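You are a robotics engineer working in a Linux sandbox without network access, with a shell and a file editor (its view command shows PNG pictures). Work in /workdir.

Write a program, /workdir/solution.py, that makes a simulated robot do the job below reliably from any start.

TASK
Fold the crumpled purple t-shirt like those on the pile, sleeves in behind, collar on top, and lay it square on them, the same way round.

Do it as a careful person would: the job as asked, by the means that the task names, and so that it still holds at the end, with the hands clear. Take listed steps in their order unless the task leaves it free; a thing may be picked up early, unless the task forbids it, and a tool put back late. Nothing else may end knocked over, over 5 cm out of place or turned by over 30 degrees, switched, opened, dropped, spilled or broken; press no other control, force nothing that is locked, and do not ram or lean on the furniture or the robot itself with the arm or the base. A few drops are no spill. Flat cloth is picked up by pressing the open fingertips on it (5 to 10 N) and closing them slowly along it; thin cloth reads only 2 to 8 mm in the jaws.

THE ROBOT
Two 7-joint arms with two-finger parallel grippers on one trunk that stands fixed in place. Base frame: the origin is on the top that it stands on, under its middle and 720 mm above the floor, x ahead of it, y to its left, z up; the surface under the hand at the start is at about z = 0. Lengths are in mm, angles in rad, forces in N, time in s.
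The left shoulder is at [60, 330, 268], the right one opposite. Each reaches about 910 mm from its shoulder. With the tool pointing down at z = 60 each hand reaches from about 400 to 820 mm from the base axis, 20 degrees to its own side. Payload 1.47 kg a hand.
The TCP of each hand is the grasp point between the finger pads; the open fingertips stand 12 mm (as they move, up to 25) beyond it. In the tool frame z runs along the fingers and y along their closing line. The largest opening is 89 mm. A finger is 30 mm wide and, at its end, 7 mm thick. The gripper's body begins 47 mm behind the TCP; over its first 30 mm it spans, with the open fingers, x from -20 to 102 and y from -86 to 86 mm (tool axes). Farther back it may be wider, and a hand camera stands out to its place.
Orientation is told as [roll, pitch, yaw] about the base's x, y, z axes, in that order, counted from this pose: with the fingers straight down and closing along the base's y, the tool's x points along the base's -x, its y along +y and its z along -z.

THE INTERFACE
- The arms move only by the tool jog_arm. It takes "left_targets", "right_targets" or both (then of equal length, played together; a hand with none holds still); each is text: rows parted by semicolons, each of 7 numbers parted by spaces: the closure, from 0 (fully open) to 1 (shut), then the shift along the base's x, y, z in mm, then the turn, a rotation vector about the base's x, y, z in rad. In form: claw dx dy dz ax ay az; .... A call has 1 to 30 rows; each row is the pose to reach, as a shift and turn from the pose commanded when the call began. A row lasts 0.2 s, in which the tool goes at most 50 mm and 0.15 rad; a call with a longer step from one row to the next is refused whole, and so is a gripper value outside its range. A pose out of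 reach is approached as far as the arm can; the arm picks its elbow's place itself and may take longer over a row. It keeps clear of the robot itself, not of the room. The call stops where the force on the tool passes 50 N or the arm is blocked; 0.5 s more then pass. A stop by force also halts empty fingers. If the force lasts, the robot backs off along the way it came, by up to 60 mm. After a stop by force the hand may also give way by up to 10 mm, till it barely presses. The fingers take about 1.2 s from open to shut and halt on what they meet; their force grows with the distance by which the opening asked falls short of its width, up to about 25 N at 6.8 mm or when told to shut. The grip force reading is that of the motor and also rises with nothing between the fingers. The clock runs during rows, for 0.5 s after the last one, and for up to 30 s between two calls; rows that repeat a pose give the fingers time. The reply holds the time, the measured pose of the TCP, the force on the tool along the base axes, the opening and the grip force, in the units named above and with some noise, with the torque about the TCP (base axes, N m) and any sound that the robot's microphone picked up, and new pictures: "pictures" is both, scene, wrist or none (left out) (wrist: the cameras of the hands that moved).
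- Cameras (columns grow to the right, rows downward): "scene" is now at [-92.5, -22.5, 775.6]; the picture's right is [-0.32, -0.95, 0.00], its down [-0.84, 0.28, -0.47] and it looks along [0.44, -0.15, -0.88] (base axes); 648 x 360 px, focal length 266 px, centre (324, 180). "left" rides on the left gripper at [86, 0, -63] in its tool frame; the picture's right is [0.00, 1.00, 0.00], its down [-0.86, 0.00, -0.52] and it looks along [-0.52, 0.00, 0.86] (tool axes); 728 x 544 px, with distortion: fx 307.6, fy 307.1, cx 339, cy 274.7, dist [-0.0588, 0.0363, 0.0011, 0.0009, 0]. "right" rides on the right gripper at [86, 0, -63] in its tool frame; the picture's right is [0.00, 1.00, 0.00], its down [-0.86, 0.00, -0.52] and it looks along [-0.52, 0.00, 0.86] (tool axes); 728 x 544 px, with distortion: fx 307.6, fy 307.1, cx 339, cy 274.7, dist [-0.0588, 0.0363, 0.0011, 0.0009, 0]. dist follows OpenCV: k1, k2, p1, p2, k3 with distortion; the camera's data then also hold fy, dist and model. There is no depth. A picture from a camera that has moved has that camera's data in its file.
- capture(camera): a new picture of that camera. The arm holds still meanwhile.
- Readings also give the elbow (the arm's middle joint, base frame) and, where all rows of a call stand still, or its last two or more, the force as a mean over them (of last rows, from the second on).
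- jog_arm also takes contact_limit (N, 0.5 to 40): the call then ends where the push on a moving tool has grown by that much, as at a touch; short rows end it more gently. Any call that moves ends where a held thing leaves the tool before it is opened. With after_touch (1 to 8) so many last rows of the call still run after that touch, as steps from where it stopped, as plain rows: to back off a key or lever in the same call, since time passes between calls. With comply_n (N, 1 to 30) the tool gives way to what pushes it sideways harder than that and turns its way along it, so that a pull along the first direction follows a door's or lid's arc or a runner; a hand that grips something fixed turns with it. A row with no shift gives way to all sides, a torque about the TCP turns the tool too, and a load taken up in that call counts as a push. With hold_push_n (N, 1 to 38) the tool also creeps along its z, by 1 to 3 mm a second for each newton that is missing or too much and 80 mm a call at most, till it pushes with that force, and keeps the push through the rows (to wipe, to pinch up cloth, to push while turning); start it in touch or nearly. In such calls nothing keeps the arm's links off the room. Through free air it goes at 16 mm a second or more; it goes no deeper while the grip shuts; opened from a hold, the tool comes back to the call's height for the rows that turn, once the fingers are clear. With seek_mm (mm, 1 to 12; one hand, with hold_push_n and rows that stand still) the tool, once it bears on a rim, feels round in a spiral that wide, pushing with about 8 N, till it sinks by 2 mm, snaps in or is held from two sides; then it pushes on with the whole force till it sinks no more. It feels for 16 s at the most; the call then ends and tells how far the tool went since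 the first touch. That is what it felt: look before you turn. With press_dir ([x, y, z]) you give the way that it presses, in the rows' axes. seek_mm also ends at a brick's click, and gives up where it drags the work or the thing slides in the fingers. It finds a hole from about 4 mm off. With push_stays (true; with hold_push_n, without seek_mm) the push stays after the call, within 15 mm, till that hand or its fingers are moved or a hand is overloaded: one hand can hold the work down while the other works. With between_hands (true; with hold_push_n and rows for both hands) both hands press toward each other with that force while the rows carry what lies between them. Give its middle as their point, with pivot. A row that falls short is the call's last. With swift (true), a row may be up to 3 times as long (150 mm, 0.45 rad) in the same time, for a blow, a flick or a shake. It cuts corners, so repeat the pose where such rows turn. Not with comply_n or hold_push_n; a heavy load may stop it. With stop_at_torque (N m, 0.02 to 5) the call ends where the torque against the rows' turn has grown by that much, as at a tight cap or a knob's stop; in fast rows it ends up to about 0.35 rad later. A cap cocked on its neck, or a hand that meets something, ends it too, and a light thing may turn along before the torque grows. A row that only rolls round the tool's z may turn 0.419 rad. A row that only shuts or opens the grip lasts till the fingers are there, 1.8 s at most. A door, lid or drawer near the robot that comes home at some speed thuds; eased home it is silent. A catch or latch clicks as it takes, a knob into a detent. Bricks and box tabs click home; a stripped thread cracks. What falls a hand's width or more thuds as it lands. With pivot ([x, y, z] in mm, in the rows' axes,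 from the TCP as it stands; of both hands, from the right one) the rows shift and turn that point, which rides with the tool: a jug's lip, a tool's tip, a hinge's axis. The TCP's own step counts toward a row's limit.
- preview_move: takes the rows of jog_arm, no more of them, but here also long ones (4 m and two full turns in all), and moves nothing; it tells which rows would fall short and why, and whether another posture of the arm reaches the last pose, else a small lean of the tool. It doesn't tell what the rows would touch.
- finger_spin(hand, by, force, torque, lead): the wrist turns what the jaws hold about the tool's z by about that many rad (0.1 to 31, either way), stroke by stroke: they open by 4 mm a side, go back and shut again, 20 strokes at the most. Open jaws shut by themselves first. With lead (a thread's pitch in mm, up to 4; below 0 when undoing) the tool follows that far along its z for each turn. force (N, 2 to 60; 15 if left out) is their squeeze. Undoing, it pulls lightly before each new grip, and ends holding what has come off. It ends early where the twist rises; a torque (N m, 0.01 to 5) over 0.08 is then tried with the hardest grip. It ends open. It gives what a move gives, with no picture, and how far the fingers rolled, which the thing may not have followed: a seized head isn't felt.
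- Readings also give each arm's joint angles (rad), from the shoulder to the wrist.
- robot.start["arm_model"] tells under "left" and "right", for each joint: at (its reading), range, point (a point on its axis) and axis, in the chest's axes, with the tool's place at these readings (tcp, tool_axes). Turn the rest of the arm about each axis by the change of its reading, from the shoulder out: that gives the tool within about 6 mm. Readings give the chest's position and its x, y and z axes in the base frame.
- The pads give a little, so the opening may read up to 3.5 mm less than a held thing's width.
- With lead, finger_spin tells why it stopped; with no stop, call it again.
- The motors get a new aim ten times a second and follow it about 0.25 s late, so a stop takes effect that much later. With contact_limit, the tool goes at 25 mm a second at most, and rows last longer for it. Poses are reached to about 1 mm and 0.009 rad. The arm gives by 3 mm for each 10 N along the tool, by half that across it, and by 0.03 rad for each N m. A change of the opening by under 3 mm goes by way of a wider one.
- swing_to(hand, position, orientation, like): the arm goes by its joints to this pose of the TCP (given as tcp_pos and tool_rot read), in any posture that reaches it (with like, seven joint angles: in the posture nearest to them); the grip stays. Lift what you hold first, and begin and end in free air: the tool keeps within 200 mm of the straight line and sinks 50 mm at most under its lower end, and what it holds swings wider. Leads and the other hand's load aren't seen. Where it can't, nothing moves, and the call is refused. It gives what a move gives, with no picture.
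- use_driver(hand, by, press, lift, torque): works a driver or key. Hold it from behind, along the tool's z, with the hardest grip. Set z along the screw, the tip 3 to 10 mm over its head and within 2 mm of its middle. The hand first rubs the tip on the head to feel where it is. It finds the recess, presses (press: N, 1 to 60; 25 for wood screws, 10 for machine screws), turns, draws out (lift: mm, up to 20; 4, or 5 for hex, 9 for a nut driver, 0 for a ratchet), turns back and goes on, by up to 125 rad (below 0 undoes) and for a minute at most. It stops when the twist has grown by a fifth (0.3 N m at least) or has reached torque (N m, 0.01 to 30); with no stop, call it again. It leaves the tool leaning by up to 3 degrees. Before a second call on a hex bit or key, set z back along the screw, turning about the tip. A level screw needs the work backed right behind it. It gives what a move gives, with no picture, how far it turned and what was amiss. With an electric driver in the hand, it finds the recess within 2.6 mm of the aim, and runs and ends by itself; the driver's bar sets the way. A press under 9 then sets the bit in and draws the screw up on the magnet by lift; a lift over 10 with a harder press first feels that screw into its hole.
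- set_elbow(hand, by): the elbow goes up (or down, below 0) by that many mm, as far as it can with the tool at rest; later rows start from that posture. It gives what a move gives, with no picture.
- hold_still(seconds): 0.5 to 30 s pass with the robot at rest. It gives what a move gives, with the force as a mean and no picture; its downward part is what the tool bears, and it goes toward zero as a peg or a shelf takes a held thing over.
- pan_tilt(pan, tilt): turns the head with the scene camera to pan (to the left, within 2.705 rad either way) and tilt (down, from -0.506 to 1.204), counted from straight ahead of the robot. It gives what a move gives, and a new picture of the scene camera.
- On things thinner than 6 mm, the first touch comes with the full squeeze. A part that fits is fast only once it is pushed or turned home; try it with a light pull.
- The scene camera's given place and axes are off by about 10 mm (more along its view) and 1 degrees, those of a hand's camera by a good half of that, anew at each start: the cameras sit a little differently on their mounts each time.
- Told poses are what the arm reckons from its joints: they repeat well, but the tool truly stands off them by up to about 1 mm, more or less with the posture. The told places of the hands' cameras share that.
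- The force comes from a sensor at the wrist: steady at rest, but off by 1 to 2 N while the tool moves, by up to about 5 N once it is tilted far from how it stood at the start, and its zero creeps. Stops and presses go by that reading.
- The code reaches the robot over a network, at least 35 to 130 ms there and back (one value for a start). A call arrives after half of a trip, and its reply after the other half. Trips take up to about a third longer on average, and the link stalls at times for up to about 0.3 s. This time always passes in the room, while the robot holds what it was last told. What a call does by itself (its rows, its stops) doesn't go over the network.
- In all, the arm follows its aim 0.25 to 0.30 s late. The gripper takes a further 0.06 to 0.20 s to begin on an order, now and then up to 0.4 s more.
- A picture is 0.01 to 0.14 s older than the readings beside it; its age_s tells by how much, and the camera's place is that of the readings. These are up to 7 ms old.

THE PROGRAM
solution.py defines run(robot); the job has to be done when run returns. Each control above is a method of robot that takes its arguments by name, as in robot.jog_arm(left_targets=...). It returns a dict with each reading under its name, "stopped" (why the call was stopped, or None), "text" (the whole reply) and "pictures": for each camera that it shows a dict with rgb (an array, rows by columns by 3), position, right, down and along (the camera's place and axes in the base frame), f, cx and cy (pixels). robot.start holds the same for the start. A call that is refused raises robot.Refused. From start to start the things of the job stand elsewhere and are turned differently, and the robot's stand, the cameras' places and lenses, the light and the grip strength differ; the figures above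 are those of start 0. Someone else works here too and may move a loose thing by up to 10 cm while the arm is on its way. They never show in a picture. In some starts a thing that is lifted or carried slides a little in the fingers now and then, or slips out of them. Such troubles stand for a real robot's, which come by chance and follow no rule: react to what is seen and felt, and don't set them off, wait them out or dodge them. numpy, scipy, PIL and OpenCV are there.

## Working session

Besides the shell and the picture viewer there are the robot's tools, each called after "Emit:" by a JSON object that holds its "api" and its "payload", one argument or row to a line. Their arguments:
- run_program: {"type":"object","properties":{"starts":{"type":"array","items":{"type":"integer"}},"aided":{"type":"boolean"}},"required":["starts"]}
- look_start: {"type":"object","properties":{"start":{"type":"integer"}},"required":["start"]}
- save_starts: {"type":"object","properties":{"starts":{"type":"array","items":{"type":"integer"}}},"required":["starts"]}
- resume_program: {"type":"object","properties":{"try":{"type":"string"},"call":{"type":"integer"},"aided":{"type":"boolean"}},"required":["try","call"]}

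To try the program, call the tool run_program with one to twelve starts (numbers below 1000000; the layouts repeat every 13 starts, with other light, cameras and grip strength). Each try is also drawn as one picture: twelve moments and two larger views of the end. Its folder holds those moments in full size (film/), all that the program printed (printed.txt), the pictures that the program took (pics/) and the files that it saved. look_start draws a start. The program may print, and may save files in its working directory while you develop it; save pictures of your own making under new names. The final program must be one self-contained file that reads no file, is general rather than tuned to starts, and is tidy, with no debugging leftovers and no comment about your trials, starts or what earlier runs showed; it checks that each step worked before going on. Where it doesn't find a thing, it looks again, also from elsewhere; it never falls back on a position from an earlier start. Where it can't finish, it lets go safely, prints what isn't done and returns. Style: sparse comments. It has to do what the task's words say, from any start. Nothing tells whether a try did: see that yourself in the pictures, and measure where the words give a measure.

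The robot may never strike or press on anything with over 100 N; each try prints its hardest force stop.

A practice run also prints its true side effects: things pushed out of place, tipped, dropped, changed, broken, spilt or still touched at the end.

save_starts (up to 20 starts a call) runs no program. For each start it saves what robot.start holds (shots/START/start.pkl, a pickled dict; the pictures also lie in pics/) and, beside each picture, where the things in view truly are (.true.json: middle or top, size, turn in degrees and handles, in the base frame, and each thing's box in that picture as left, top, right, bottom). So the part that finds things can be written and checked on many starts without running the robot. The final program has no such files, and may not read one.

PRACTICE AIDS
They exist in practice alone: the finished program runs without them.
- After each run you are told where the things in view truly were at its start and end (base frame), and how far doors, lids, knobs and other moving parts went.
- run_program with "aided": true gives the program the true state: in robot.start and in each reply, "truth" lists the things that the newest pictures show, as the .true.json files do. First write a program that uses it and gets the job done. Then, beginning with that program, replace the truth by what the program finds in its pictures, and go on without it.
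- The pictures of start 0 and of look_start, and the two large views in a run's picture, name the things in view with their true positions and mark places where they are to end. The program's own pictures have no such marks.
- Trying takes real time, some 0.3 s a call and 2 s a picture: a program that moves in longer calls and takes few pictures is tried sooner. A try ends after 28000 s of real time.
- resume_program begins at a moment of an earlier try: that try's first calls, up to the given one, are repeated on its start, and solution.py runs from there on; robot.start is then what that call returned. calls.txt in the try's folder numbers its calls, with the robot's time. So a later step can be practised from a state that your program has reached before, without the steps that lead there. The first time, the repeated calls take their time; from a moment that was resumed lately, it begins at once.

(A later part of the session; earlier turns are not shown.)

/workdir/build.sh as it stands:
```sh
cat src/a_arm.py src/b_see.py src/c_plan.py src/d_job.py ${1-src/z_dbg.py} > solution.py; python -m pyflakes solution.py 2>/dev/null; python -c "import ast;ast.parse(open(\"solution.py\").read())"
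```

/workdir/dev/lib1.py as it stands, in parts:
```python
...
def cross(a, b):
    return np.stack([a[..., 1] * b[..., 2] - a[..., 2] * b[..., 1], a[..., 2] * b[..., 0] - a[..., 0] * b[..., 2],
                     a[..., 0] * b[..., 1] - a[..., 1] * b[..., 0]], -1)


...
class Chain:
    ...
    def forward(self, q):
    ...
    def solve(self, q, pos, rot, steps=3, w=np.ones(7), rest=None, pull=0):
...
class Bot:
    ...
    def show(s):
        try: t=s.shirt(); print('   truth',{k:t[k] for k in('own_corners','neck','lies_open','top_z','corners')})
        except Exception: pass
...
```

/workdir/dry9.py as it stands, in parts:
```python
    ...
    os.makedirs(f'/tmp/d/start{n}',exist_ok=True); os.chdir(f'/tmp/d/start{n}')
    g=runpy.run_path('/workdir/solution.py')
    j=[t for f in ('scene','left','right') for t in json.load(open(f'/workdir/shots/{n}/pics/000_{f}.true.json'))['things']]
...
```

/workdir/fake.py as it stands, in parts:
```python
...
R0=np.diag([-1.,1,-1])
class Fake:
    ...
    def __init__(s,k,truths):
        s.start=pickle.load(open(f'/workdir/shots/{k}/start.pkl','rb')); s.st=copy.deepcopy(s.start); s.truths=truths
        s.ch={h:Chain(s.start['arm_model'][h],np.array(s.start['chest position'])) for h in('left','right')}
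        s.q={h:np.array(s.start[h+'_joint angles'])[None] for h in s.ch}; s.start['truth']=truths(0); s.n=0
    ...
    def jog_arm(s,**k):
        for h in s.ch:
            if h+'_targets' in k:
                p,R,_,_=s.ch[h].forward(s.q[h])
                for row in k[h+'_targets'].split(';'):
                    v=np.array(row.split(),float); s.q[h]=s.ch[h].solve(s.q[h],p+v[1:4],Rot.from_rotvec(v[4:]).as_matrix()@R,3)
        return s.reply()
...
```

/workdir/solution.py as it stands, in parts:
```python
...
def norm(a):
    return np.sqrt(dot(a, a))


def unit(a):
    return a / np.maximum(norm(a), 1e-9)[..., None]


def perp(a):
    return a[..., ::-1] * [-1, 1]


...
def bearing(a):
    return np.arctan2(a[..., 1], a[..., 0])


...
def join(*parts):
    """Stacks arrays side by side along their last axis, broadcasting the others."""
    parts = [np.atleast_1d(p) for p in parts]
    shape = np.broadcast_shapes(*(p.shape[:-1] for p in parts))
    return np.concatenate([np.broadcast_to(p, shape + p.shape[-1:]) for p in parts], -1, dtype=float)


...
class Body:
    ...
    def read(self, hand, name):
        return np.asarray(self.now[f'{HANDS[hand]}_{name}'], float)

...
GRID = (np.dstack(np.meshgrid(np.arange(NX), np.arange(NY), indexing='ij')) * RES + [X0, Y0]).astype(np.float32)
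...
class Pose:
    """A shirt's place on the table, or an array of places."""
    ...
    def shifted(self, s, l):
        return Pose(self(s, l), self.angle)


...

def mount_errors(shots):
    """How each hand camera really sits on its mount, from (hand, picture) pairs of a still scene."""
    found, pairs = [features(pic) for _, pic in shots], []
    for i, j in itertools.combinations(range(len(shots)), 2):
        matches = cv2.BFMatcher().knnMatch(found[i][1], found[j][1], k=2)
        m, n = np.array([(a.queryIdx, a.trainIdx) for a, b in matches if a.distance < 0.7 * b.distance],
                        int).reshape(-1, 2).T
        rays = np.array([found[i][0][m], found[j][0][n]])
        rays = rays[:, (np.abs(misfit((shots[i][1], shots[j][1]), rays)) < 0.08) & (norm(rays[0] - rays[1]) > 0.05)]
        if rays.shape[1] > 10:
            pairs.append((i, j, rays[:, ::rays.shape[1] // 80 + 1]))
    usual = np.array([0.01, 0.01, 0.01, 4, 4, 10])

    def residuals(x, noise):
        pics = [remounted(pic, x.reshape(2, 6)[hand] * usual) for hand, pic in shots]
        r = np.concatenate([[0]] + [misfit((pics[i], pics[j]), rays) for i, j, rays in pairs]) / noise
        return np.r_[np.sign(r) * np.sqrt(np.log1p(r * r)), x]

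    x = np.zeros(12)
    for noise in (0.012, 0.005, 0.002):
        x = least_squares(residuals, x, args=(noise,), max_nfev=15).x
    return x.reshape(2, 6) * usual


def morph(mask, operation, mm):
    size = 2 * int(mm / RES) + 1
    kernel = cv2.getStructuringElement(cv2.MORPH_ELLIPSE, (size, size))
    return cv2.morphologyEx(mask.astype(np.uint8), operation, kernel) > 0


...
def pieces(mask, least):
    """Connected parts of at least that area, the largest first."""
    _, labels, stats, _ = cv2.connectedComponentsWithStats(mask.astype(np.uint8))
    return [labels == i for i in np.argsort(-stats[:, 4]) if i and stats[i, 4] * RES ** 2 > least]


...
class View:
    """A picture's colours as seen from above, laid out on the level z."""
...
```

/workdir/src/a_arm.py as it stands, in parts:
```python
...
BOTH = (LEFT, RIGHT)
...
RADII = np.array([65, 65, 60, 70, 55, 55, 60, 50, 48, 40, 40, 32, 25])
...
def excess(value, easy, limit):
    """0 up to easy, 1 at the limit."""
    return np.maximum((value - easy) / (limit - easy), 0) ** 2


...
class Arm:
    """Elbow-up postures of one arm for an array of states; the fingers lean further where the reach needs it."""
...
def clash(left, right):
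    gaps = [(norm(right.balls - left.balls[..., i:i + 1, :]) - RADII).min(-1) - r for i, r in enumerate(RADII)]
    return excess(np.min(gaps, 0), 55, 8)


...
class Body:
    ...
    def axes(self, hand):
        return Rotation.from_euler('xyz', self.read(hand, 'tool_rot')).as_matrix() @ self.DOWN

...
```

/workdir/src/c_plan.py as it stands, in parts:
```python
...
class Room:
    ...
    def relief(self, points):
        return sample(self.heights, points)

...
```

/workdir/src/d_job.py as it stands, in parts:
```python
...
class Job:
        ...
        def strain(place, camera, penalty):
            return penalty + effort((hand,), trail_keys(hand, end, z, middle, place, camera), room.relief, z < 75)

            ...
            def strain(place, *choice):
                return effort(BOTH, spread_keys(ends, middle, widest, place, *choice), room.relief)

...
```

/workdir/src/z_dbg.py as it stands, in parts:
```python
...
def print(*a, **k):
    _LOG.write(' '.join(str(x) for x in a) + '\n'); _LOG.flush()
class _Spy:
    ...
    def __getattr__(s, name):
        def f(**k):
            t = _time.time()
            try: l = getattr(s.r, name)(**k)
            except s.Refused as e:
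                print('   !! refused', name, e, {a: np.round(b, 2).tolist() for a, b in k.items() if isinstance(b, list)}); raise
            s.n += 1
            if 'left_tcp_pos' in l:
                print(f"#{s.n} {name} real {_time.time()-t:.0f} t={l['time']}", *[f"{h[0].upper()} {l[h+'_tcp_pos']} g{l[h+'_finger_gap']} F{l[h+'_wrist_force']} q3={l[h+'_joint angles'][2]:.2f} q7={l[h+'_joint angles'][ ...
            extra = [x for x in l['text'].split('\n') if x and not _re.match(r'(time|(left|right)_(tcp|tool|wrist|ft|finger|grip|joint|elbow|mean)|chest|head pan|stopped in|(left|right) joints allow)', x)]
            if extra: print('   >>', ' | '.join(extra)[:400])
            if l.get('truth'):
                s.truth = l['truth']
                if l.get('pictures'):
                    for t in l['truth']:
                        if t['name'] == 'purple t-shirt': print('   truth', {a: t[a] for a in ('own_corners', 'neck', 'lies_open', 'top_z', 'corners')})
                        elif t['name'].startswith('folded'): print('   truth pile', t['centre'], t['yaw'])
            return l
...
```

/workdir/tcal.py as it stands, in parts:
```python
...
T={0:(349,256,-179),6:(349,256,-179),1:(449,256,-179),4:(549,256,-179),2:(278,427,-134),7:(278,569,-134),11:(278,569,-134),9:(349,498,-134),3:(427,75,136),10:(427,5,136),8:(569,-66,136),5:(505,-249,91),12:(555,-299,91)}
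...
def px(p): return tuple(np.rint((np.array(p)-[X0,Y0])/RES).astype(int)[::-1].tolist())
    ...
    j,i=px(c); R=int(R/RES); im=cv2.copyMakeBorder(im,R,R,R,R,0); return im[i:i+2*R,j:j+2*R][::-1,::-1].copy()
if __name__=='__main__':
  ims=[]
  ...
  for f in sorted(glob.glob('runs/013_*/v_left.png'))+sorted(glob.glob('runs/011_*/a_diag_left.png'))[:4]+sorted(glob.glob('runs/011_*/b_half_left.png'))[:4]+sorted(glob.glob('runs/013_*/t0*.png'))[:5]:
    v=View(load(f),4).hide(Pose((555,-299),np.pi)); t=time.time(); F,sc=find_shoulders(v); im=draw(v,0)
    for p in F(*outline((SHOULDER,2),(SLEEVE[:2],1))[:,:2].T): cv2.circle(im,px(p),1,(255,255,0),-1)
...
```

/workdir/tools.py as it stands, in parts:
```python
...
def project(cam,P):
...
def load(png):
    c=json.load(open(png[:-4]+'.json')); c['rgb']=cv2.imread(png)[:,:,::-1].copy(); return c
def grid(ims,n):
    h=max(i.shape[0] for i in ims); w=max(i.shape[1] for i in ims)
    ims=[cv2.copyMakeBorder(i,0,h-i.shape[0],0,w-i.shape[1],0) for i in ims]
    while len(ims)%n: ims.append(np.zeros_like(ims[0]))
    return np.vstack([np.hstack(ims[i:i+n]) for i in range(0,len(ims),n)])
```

```bash
cd /workdir && cat > world.py <<'EOF'
"""Stand-in world: drawn cloth states + kinematics. usage: world.py layouts..."""
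import sys,os,time,glob,pickle,runpy,cv2,numpy as np
from fake import Fake,Rot,R0
import tcal as G
from tools import load,grid
V=lambda *a: np.array(a,float)
def table_of(k):
    k=0 if k==6 else k
    f=f'/workdir/v/table{k}.npy'
    if not os.path.exists(f):
        m=np.any([G.morph(G.View(load(p),0).kind==G.GREEN,cv2.MORPH_OPEN,8) for p in glob.glob(f'/workdir/runs/014_start{k}/pics/*.png')],0)
        np.save(f,cv2.boxPoints(cv2.minAreaRect(G.GRID[G.pieces(m,1e5)[0]])))
    return np.load(f)
PU,YE,WH,GR=(120,60,160),(240,200,60),(235,235,235),(70,110,80)
def mirror(p): return np.array(p+[(-a,b) for a,b in p[::-1]],float)
KEY=[(mirror([(35,-105),(47,-178)]),YE),(mirror([(52,-188),(52,-228)]),WH)]
DIAG=[(np.array([(-172,-467),(-174,-190),(-212,-209),(-267,-117),(-148,-39),(-56,0),(-30,-13),(0,-17),(30,-13),(56,0),(148,-39),(267,-117),(212,-209),(174,-191)],float),PU)]+KEY
HALF=[(mirror([(0,-10),(56,0),(174,-18),(174,-60),(260,-130),(205,-210),(174,-190),(174,-240)]),PU)]+KEY
PILE=[(mirror([(103,-30+3),(101,-250+3)])+[0,27],PU)]+[(p+[0,5],c) for p,c in KEY]
class World(Fake):
    def __init__(s,k):
        super().__init__(k,lambda n:[]); s.table=table_of(k); t=G.T[k]; s.pile=G.Pose(t[:2],np.radians(t[2]+90)); s.k=k
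        import json
        c=[t for f in ('scene','left','right') for t in json.load(open(f'/workdir/shots/{k}/pics/000_{f}.true.json'))['things'] if t['name']=='purple t-shirt'][0]
        m=V(*c['centre'][:2]); s.shirt=[(m+0.8*(np.array(c['corners'])[:,:2]-m),PU)]
        s.claw={'left':0,'right':0}; s.path=[]; s.ims=[]; s.rng=np.random.default_rng(k); s.t=0
        s.mount={}
        for h in s.ch:
            p,R=s.pose(h); c=s.start['pictures'][h]; s.mount[h]=(R.T@(c['position']-p),R.T@np.array([c['right'],c['down'],c['along']]).T)
        s.start['pictures']={h:s.shot(h) for h in ('left','right')}|{'scene':s.start['pictures']['scene']}
    def pose(s,h):
        p,R,_,_=s.ch[h].forward(s.q[h]); return p[0],R[0]
    def render(s,c):
        H,W=c['rgb'].shape[:2]; im=np.full((H,W,3),(200,190,170),np.uint8)
        def fill(P,z,col):
            P=np.concatenate([np.linspace(a,b,25) for a,b in zip(P,np.roll(P,-1,0))])
            d=np.c_[P,np.full(len(P),z)]-c['position']; ax=np.array([c['right'],c['down'],c['along']]); q=d@ax.T
            q[:,2]=np.maximum(q[:,2],np.hypot(q[:,0],q[:,1])/2.2)
            cv2.fillPoly(im,[np.rint(G.project(c,(q@ax+c['position']).astype(np.float32))).astype(np.int32)],col)
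        fill(s.table,0,GR)
        for P,col in s.shirt: fill(P,5,col)
        for P,col in PILE: fill(s.pile.shifted(0,110)(*P.T),35,col)
        return dict(c,rgb=im)
    def shot(s,h):
        p,R=s.pose(h); a=R@s.mount[h][1]
        return s.render(dict(s.st['pictures'][h],position=p+R@s.mount[h][0],right=a[:,0],down=a[:,1],along=a[:,2]))
    def capture(s,camera): return dict(text='',stopped=None,pictures={camera:s.shot(camera)})
    def pan_tilt(s,pan,tilt):
        a=V(np.cos(pan)*np.cos(tilt),np.sin(pan)*np.cos(tilt),-np.sin(tilt)); r=V(np.sin(pan),-np.cos(pan),0)
        return dict(s.reply(),pictures={'scene':s.render(dict(s.st['pictures']['scene'],along=a,right=r,down=np.cross(a,r)))})
    def reply(s):
        r=super().reply(); r['pictures']={}; r['time']=round(s.t,1)
        for h in s.ch: r[h+'_finger_gap']=max(3.,89*(1-s.claw[h]))
        return r
    def swing_to(s,**k): s.t+=2; return super().swing_to(**k)
    def snap(s,label):
        im=np.full((G.NX,G.NY,3),200,np.uint8); P=lambda a:[np.array([G.px(p) for p in a])]
        cv2.fillPoly(im,P(s.table),GR[::-1])
        for A,col in [(s.pile.shifted(0,110)(*A.T),c) for A,c in PILE]+s.shirt: cv2.fillPoly(im,P(A),col[::-1])
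        for c in ((60,330),(60,-330),(0,0)): cv2.circle(im,G.px(c),30,(255,255,255),-1)
        for h,col in (('left',(0,0,255)),('right',(255,200,0))):
            A=[p[:2] for hh,p in s.path if hh==h]
            if A: cv2.polylines(im,P(A),False,col,3); cv2.circle(im,G.px(A[0]),8,col,-1)
        im=cv2.resize(im[50:520,100:780][::-1,::-1],None,fx=.4,fy=.4,interpolation=cv2.INTER_AREA); cv2.putText(im,f'{s.k} {label}',(3,14),0,.5,(0,0,0)); s.ims.append(im); s.path=[]
    def jog_arm(s,**k):
        hs=[h for h in s.ch if h+'_targets' in k]; tip=lambda h:s.pose(h)[0]+25*s.pose(h)[1][:,2]
        was={h:s.claw[h] for h in hs}; p0={h:tip(h) for h in hs}
        for h in hs:
            p,R=s.pose(h); last=np.zeros(7)
            for row in k[h+'_targets'].split(';'):
                v=np.array(row.split(),float); assert np.linalg.norm(v[1:4]-last[1:4])<=50 and (Rot.from_rotvec(v[4:])*Rot.from_rotvec(last[4:]).inv()).magnitude()<=0.15,(v,last)
                last=v; s.q[h]=s.ch[h].solve(s.q[h],p[None]+v[1:4],(Rot.from_rotvec(v[4:]).as_matrix()@R)[None],3,w=V(1,1,.3,1,1,1,1)); s.claw[h]=v[0]
                if v[0]>0.99 or (v[0]==0 and tip(h)[2]<10): s.path.append((h,tip(h)))
        s.t+=0.5+0.2*len(k[hs[0]+'_targets'].split(';'))
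        h=hs[0]
        if s.claw[h]==0 and p0[h][2]<10 and tip(h)[2]<10:
            d=(tip(h)-p0[h])[:2]; s.pile=G.Pose(s.pile.at+d-30*G.unit(d),s.pile.angle); s.snap('push')
        if was[h]>.99 and s.claw[h]<.9 and s.path:
            A=[p for hh,p in s.path if hh==h]; d=G.unit((A[-1]-A[-min(5,len(A))])[:2]); at=np.mean([tip(x)[:2] for x in hs],0); F=G.Pose(at,G.bearing(d))
            span=G.norm(tip(hs[0])-tip(hs[-1]))
            if len(hs)==1: s.shirt=[(F(*mirror([(5,15),(90,-200),(90,-380),(10,-490)]).T),PU)]; lab='trail'
            elif span>330:
                sg=s.rng.choice([1,-1]); u=V(.782,.623)
                s.shirt=[(F(sg*((P-[47.5,-292])@u),-((P-[47.5,-292])@G.perp(u))),c) for P,c in DIAG]; lab='lay'
            elif span>230: s.shirt=[(F.shifted(0,51)(*P.T),c) for P,c in HALF]; lab='half'
            else: s.shirt=[]; lab='side'
            s.snap(lab)
        r=s.reply()
        if k.get('pictures'): r['pictures']={h:s.shot(h) for h in hs}
        return r
if __name__=='__main__':
    rows=[]
    for k in map(int,sys.argv[2:]):
        os.makedirs(f'/tmp/d/start{k}',exist_ok=True); os.chdir(f'/tmp/d/start{k}'); w=World(k); t=time.time()
        g={}; exec(compile(open('/workdir/solution.py').read(),'/workdir/solution.py','exec'),g); g['mount_errors']=lambda shots: np.zeros((2,6)); g['ROUNDS']=8
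        g['run'](w); g['_LOG'].close()
        print(k,'real',round(time.time()-t),'sim',round(w.t),' | '.join(l.strip()[:110] for l in open('log.txt') if l[0]!='#' and not l.startswith(('half','shoulders','cpu','hems','side','inspect'))))
        rows+=(w.ims+[np.zeros((188,272,3),np.uint8)]*7)[:7]
    cv2.imwrite('/workdir/v/'+sys.argv[1],grid(rows,7))
EOF
cat >> src/z_dbg.py <<'EOF'
def _logged(name, show):
    f = globals()[name]
    def g(*a, **k):
        r = f(*a, **k); print(name, show(r, a)); return r
    globals()[name] = g
_logged('search', lambda r, a: f'{r[0]:.2f} ground {float(a[0](Pose(r[1].at[None], np.array([r[1].angle])))[0]):.2f} {r[1].at.round()} {np.degrees(r[1].angle):.0f} {r[2]}')
_logged('mount_errors', lambda r, a: r * [57, 57, 57, 1, 1, 1])
EOF
sh build.sh; python world.py a.png 0
```

```text
0 real 10 sim 305 search 1.25 ground 0.40 [ 347. -395.] -69 [0.3 0. ] | search 0.63 ground 0.36 [ 492. -388.] -57 [0.3 0. ] | search 0.94 ground 0.75 [ 530. -126.] -1 [-1.   -1.57 -1.57] | search 5.20 ground 0.39 [ 503. -162.] -7 [-1.    3.14  3.14  1.   -1.    3.14  3.14] | search 0.83 ground 0.77 [ 533. -121.] -1 [-1.   -1.57 -1.57] | search 5.23 ground 0.39 [ 503. -162.] -7 [-1.    3.14  3.14  1.   -1.    3.14  3.14] | search 0.86 ground 0.80 [ 536. -118.] -1 [-1.   -1.57 -1.57] | search 5.10 ground 0.40 [ 498. -169.] -9 [-1.    3.14  3.14  1.   -1.    3.14  3.14] | search 1.25 ground 0.43 [ 354. -394.] -70 [-0.96  0.  ] | search 0.62 ground 0.24 [ 487. -381.] -57 [-0.96  0.  ] | search 0.97 ground 0.75 [ 530. -128.] -2 [-1.   -1.57 -1.57] | search 1.32 ground 0.40 [ 186. -173.] -169 [ 1.    3.14  3.14 -1.   -1.    0.    0.  ] | Not done: the shirt is not folded
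```

View /workdir/v/a.png

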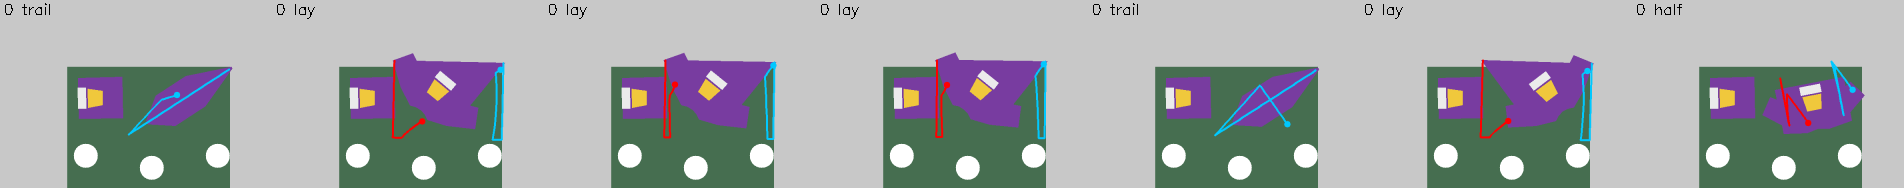

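```bash
cd /workdir && grep -v '^#' /tmp/d/start0/log.txt | head -40
```

```text
shoulders 0.5555555555555556 -115.48218 19744
search 1.25 ground 0.40 [ 347. -395.] -69 [0.3 0. ]
search 0.63 ground 0.36 [ 492. -388.] -57 [0.3 0. ]
shoulders 0.14814814814814814 -27.5752 64044
search 0.94 ground 0.75 [ 530. -126.] -1 [-1.   -1.57 -1.57]
half -314.48014417517663 27.00190590880259 0.0 -317.65218874205993 209.91625373461665 -324.01998996900915 234.59279645363725
shoulders 0.0 28.787598 133124
search 5.20 ground 0.39 [ 503. -162.] -7 [-1.    3.14  3.14  1.   -1.    3.14  3.14]
search 0.83 ground 0.77 [ 533. -121.] -1 [-1.   -1.57 -1.57]
half -314.720539734604 27.765717883514046 0.5620345120675836 -316.489796899027 214.59705437478544 -321.38304893469024 233.61363139485528
shoulders 0.0 28.0 132428
search 5.23 ground 0.39 [ 503. -162.] -7 [-1.    3.14  3.14  1.   -1.    3.14  3.14]
search 0.86 ground 0.80 [ 536. -118.] -1 [-1.   -1.57 -1.57]
half -315.0843184679148 27.508037841993172 0.718616619652579 -315.6910194526673 211.28376736069674 -320.6362910300964 234.16228942263672
shoulders 0.0 24.393799 132212
search 5.10 ground 0.40 [ 498. -169.] -9 [-1.    3.14  3.14  1.   -1.    3.14  3.14]
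search 1.25 ground 0.43 [ 354. -394.] -70 [-0.96  0.  ]
search 0.62 ground 0.24 [ 487. -381.] -57 [-0.96  0.  ]
shoulders 0.14814814814814814 -28.0 64064
search 0.97 ground 0.75 [ 530. -128.] -2 [-1.   -1.57 -1.57]
half -314.1265201818749 27.506548438714187 0.9528601828090189 -211.79904532523284 316.1460776668495 -235.17412455068578 321.4440968197588
shoulders 0.0 28.362797 133124
search 1.32 ground 0.40 [ 186. -173.] -169 [ 1.    3.14  3.14 -1.   -1.    0.    0.  ]
hems []
half -239.72566825653882 -0.11677423445825737 0.5361295112813735 -204.22703631354955 205.65509116566207 -258.1898539795918 257.59682139576415
side [11.6  11.28 13.43 11.48  0.81 11.46 11.28 11.25 12.55 10.48  0.4  10.43]
Not done: the shirt is not folded
cpu 12.285147594
```

```bash
cd /workdir && cat >> src/z_dbg.py <<'EOF'
def _why(hands, keys, relief):
    out = []
    for i, k in enumerate(keys):
        k = k.reshape(2, 6); arms = [Arm(h, k[h]) for h in BOTH]
        t = {'clash': clash(*arms)}
        for h in hands:
            a = arms[h]; t['strain%d' % h] = a.strain; t['lean%d' % h] = (k[h, 2] < 75) * excess(norm(a.extra_lean), 0.1, 0.75)
            if relief: t['relief%d' % h] = excess((a.balls[9:12, 2] - RADII[9:12] - relief(a.balls[9:12])).min(), 18, -2) + excess(k[h, 2] - relief(k[h]), -10, -35)
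            if i == 0: t['tilt%d' % h] = excess(abs(a.axes[2, 1]), 0.03, 0.3)
        out += [f'{i}:{n}={float(v):.1f}' + (f'(q7 {arms[int(n[-1])].joints[6]:.1f})' if n[:2] == 'st' else '') for n, v in t.items() if v > 0.5]
    return ' '.join(out)
_search, _effort = search, effort
def search(ground, strain, choices):
    global effort
    r = _search(ground, strain, choices)
    if r[0] > 2:
        effort = lambda hands, keys, relief=None, pinch=True: print('why', _why(hands, keys, relief)) or 0
        strain(r[1], *r[2]); effort = _effort
    return r
EOF
sh build.sh; (python world.py a.png 0 1 2 3 4 5 > /tmp/o1 2>&1 &  python world.py b.png 7 8 9 10 11 12 > /tmp/o2 2>&1; wait); cat /tmp/o1 /tmp/o2 | sed 's/\[[^]]*\] -\?[0-9]* \[[^]]*\]//g; s/search/S/g; s/ground/g/g'
```

```text
0 real 11 sim 305 S 1.25 g 0.40  | S 0.63 g 0.36  | S 0.94 g 0.75  | S 5.20 g 0.39  | why 1:clash=2.3 2:clash=4.2 | why | S 0.83 g 0.77  | S 5.23 g 0.39  | why 1:clash=2.4 2:clash=4.2 | why | S 0.86 g 0.80  | S 5.10 g 0.40  | why 1:clash=2.4 2:clash=4.0 | why | S 1.25 g 0.43  | S 0.62 g 0.24  | S 0.97 g 0.75  | S 1.32 g 0.40  | Not done: the shirt is not folded
1 real 5 sim 173 S 0.76 g 0.14  | S 0.15 g 0.08  | S 0.38 g 0.28  | S 0.32 g 0.09 
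2 real 6 sim 236 S 0.17 g 0.07  | S 0.23 g 0.01  | S 0.19 g 0.03  | dock (np.float32(2.0806572), [(1, np.float64(270.0)), (0, np.float64(60.0))]) | S 4.66 g 0.38  | why 1:clash=2.8 2:clash=3.7 7:strain1=1.8(q7 3.1) 9:lean0=0.6 | why | dock (np.float32(2.0633602), [(1, np.float64(270.0)), (0, np.float64(60.0))])
3 real 9 sim 282 S 4.00 g 1.36  | why 0:strain0=1.6(q7 2.6) 1:strain0=0.8(q7 2.6) 3:strain0=1.2(q7 2.6) 4:strain0=1.4(q7 2.6) | S 2.04 g 1.21  | why | S 1.96 g 1.59  | S 1.59 g 1.17  | S 3.55 g 1.32  | why 0:strain0=2.0(q7 -0.7) 1:strain0=0.6(q7 -0.7) 3:strain0=1.1(q7 -0.7) 4:strain0=1.3(q7 -0.7) | S 2.07 g 1.26  | why | S 11.74 g 0.16  | why 0:clash=1.2 0:strain0=6.3(q7 -0.0) 1:strain0=10.5(q7 -0.0) 2:strain0=5.6(q7 -0.0) | S 1.26 g 0.24  | S 14.04 g 0.15  | why 0:strain0=12.9(q7 0.0) 1:strain0=7.8(q7 0.0) 2:strain0=3.7(q7 0.0) | S 0.76 g 0.23  | S 14.14 g 0.15  | why 0:strain0=13.0(q7 0.0) 1:strain0=7.8(q7 0.0) 2:strain0=3.7(q7 0.0) | S 0.76 g 0.29  | S 12.85 g 0.17  | why 0:strain0=11.7(q7 -0.1) 1:strain0=8.3(q7 -0.1) 2:strain0=3.7(q7 -0.1) | S 0.62 g 0.21  | S 15.08 g 0.14  | why 0:strain0=14.0(q7 0.1) 1:strain0=7.3(q7 0.1) 2:strain0=3.7(q7 0.1) | S 0.77 g 0.22  | S 13.61 g 0.14  | why 0:strain0=12.4(q7 0.0) 1:strain0=8.2(q7 0.0) 2:strain0=3.9(q7 0.0) | S 0.75 g 0.20  | S 14.85 g 0.16  | why 0:strain0=13.8(q7 0.0) 1:strain0=7.4(q7 0.0) 2:strain0=3.6(q7 0.0) | S 0.75 g 0.22  | Not done: the shirt is not folded
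4 real 5 sim 167 S 0.25 g 0.11  | S 0.18 g 0.08  | S 0.46 g 0.31  | S 0.25 g 0.05 
5 real 5 sim 161 S 1.80 g 0.04  | S 0.64 g 0.21  | S 0.60 g 0.03  | S 0.47 g 0.02 
7 real 12 sim 344 S 0.07 g 0.01  | S 0.12 g 0.06  | dock (np.float32(2.1091645), [(1, np.float64(360.0)), (0, np.float64(150.0))]) | S 8.42 g 1.53  | why 9:strain0=1.9(q7 2.5) | why 0:clash=1.2 1:clash=1.7 2:clash=4.1 | S 0.09 g 0.09  | dock (np.float32(2.1091645), [(1, np.float64(360.0)), (0, np.float64(150.0))]) | S 8.47 g 1.62  | why 9:strain0=1.8(q7 2.5) | why 0:clash=1.2 1:clash=1.6 2:clash=4.2 | S 0.10 g 0.10  | dock (np.float32(2.1091645), [(1, np.float64(360.0)), (0, np.float64(150.0))]) | S 8.42 g 1.54  | why 9:strain0=1.9(q7 2.5) | why 0:clash=1.2 1:clash=1.7 2:clash=4.1 | S 0.31 g 0.02  | S 0.31 g 0.09  | S 0.66 g 0.05  | dock (np.float32(2.1091645), [(1, np.float64(360.0)), (0, np.float64(150.0))]) | S 1.77 g 0.84  | dock (np.float32(2.1617389), [(1, np.float64(360.0)), (0, np.float64(150.0))]) | Not done: the shirt is not folded
8 real 5 sim 167 S 0.66 g 0.23  | S 0.27 g 0.05  | S 2.23 g 1.07  | why 3:strain0=0.9(q7 -2.9) 4:strain0=0.9(q7 -2.9) 5:strain0=0.6(q7 -2.8) 6:strain0=0.6(q7 -0.2) | S 2.74 g 0.49  | why 0:relief1=1.5 2:strain0=0.6(q7 2.8) 5:clash=0.7 6:clash=0.5 7:clash=1.0 7:strain1=0.8(q7 1.4) 9:strain1=1. | why
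9 real 6 sim 227 S 0.11 g 0.04  | S 0.56 g 0.00  | S 0.12 g 0.02  | dock (np.float32(1.8339318), [(1, np.float64(270.0)), (0, np.float64(150.0))]) | S 0.67 g 0.18  | dock (np.float32(1.8257767), [(1, np.float64(270.0)), (0, np.float64(150.0))])
10 real 8 sim 281 S 2.16 g 1.33  | why 2:strain0=0.7(q7 -0.9) 3:strain0=0.6(q7 -0.9) 4:strain0=0.7(q7 -0.9) | S 1.15 g 0.53  | S 14.52 g 0.11  | why 0:strain0=3.6(q7 -2.4) 1:strain0=11.5(q7 -2.4) 2:strain0=7.7(q7 -2.4) | S 0.58 g 0.13  | S 16.28 g 0.12  | why 0:clash=3.0 0:strain0=4.4(q7 -0.1) 1:clash=0.5 1:strain0=12.4(q7 -0.1) 2:strain0=7.9(q7 -0.1) | S 0.57 g 0.11  | S 11.77 g 0.10  | why 0:strain0=10.4(q7 -2.2) 1:strain0=9.5(q7 -2.2) 2:strain0=5.3(q7 -2.2) | S 0.60 g 0.17  | S 16.01 g 0.11  | why 0:clash=0.7 0:strain0=3.9(q7 -2.5) 1:strain0=11.8(q7 -2.5) 2:strain0=8.0(q7 -2.5) | S 0.55 g 0.08  | S 12.82 g 0.10  | why 0:strain0=11.8(q7 0.3) 1:strain0=7.5(q7 0.3) 2:strain0=4.3(q7 0.3) | S 0.64 g 0.16  | S 16.03 g 0.12  | why 0:clash=2.9 0:strain0=4.4(q7 -0.1) 1:clash=0.5 1:strain0=12.5(q7 -0.1) 2:strain0=7.8(q7 -0.1) | S 0.56 g 0.11  | S 10.45 g 0.11  | why 0:strain0=9.5(q7 0.3) 1:strain0=7.4(q7 0.3) 2:strain0=4.6(q7 0.3) | S 0.48 g 0.05  | Not done: the shirt is not folded
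11 real 6 sim 237 S 0.12 g 0.00  | S 9.17 g 0.02  | why 0:strain1=5.7(q7 -2.6) 0:lean1=1.2 0:tilt1=1.7 2:strain1=0.6(q7 0.5) | S 0.39 g 0.08  | dock (np.float32(2.108635), [(1, np.float64(360.0)), (0, np.float64(150.0))]) | S 1.92 g 1.02  | dock (np.float32(2.1622841), [(1, np.float64(360.0)), (0, np.float64(150.0))])
12 real 6 sim 196 S 1.26 g 0.05  | S 0.58 g 0.04  | S 0.68 g 0.08  | dock (np.float32(0.7833018), [(0, np.float64(120.0))]) | S 0.61 g 0.06  | dock (np.float32(0.76051503), [(0, np.float64(120.0))])
```

```bash
cd /workdir && python -c "
import cv2,numpy as np
cv2.imwrite('v/c.png',np.vstack([cv2.imread('v/a.png'),cv2.imread('v/b.png')]))"
```

```text
(no output)
```

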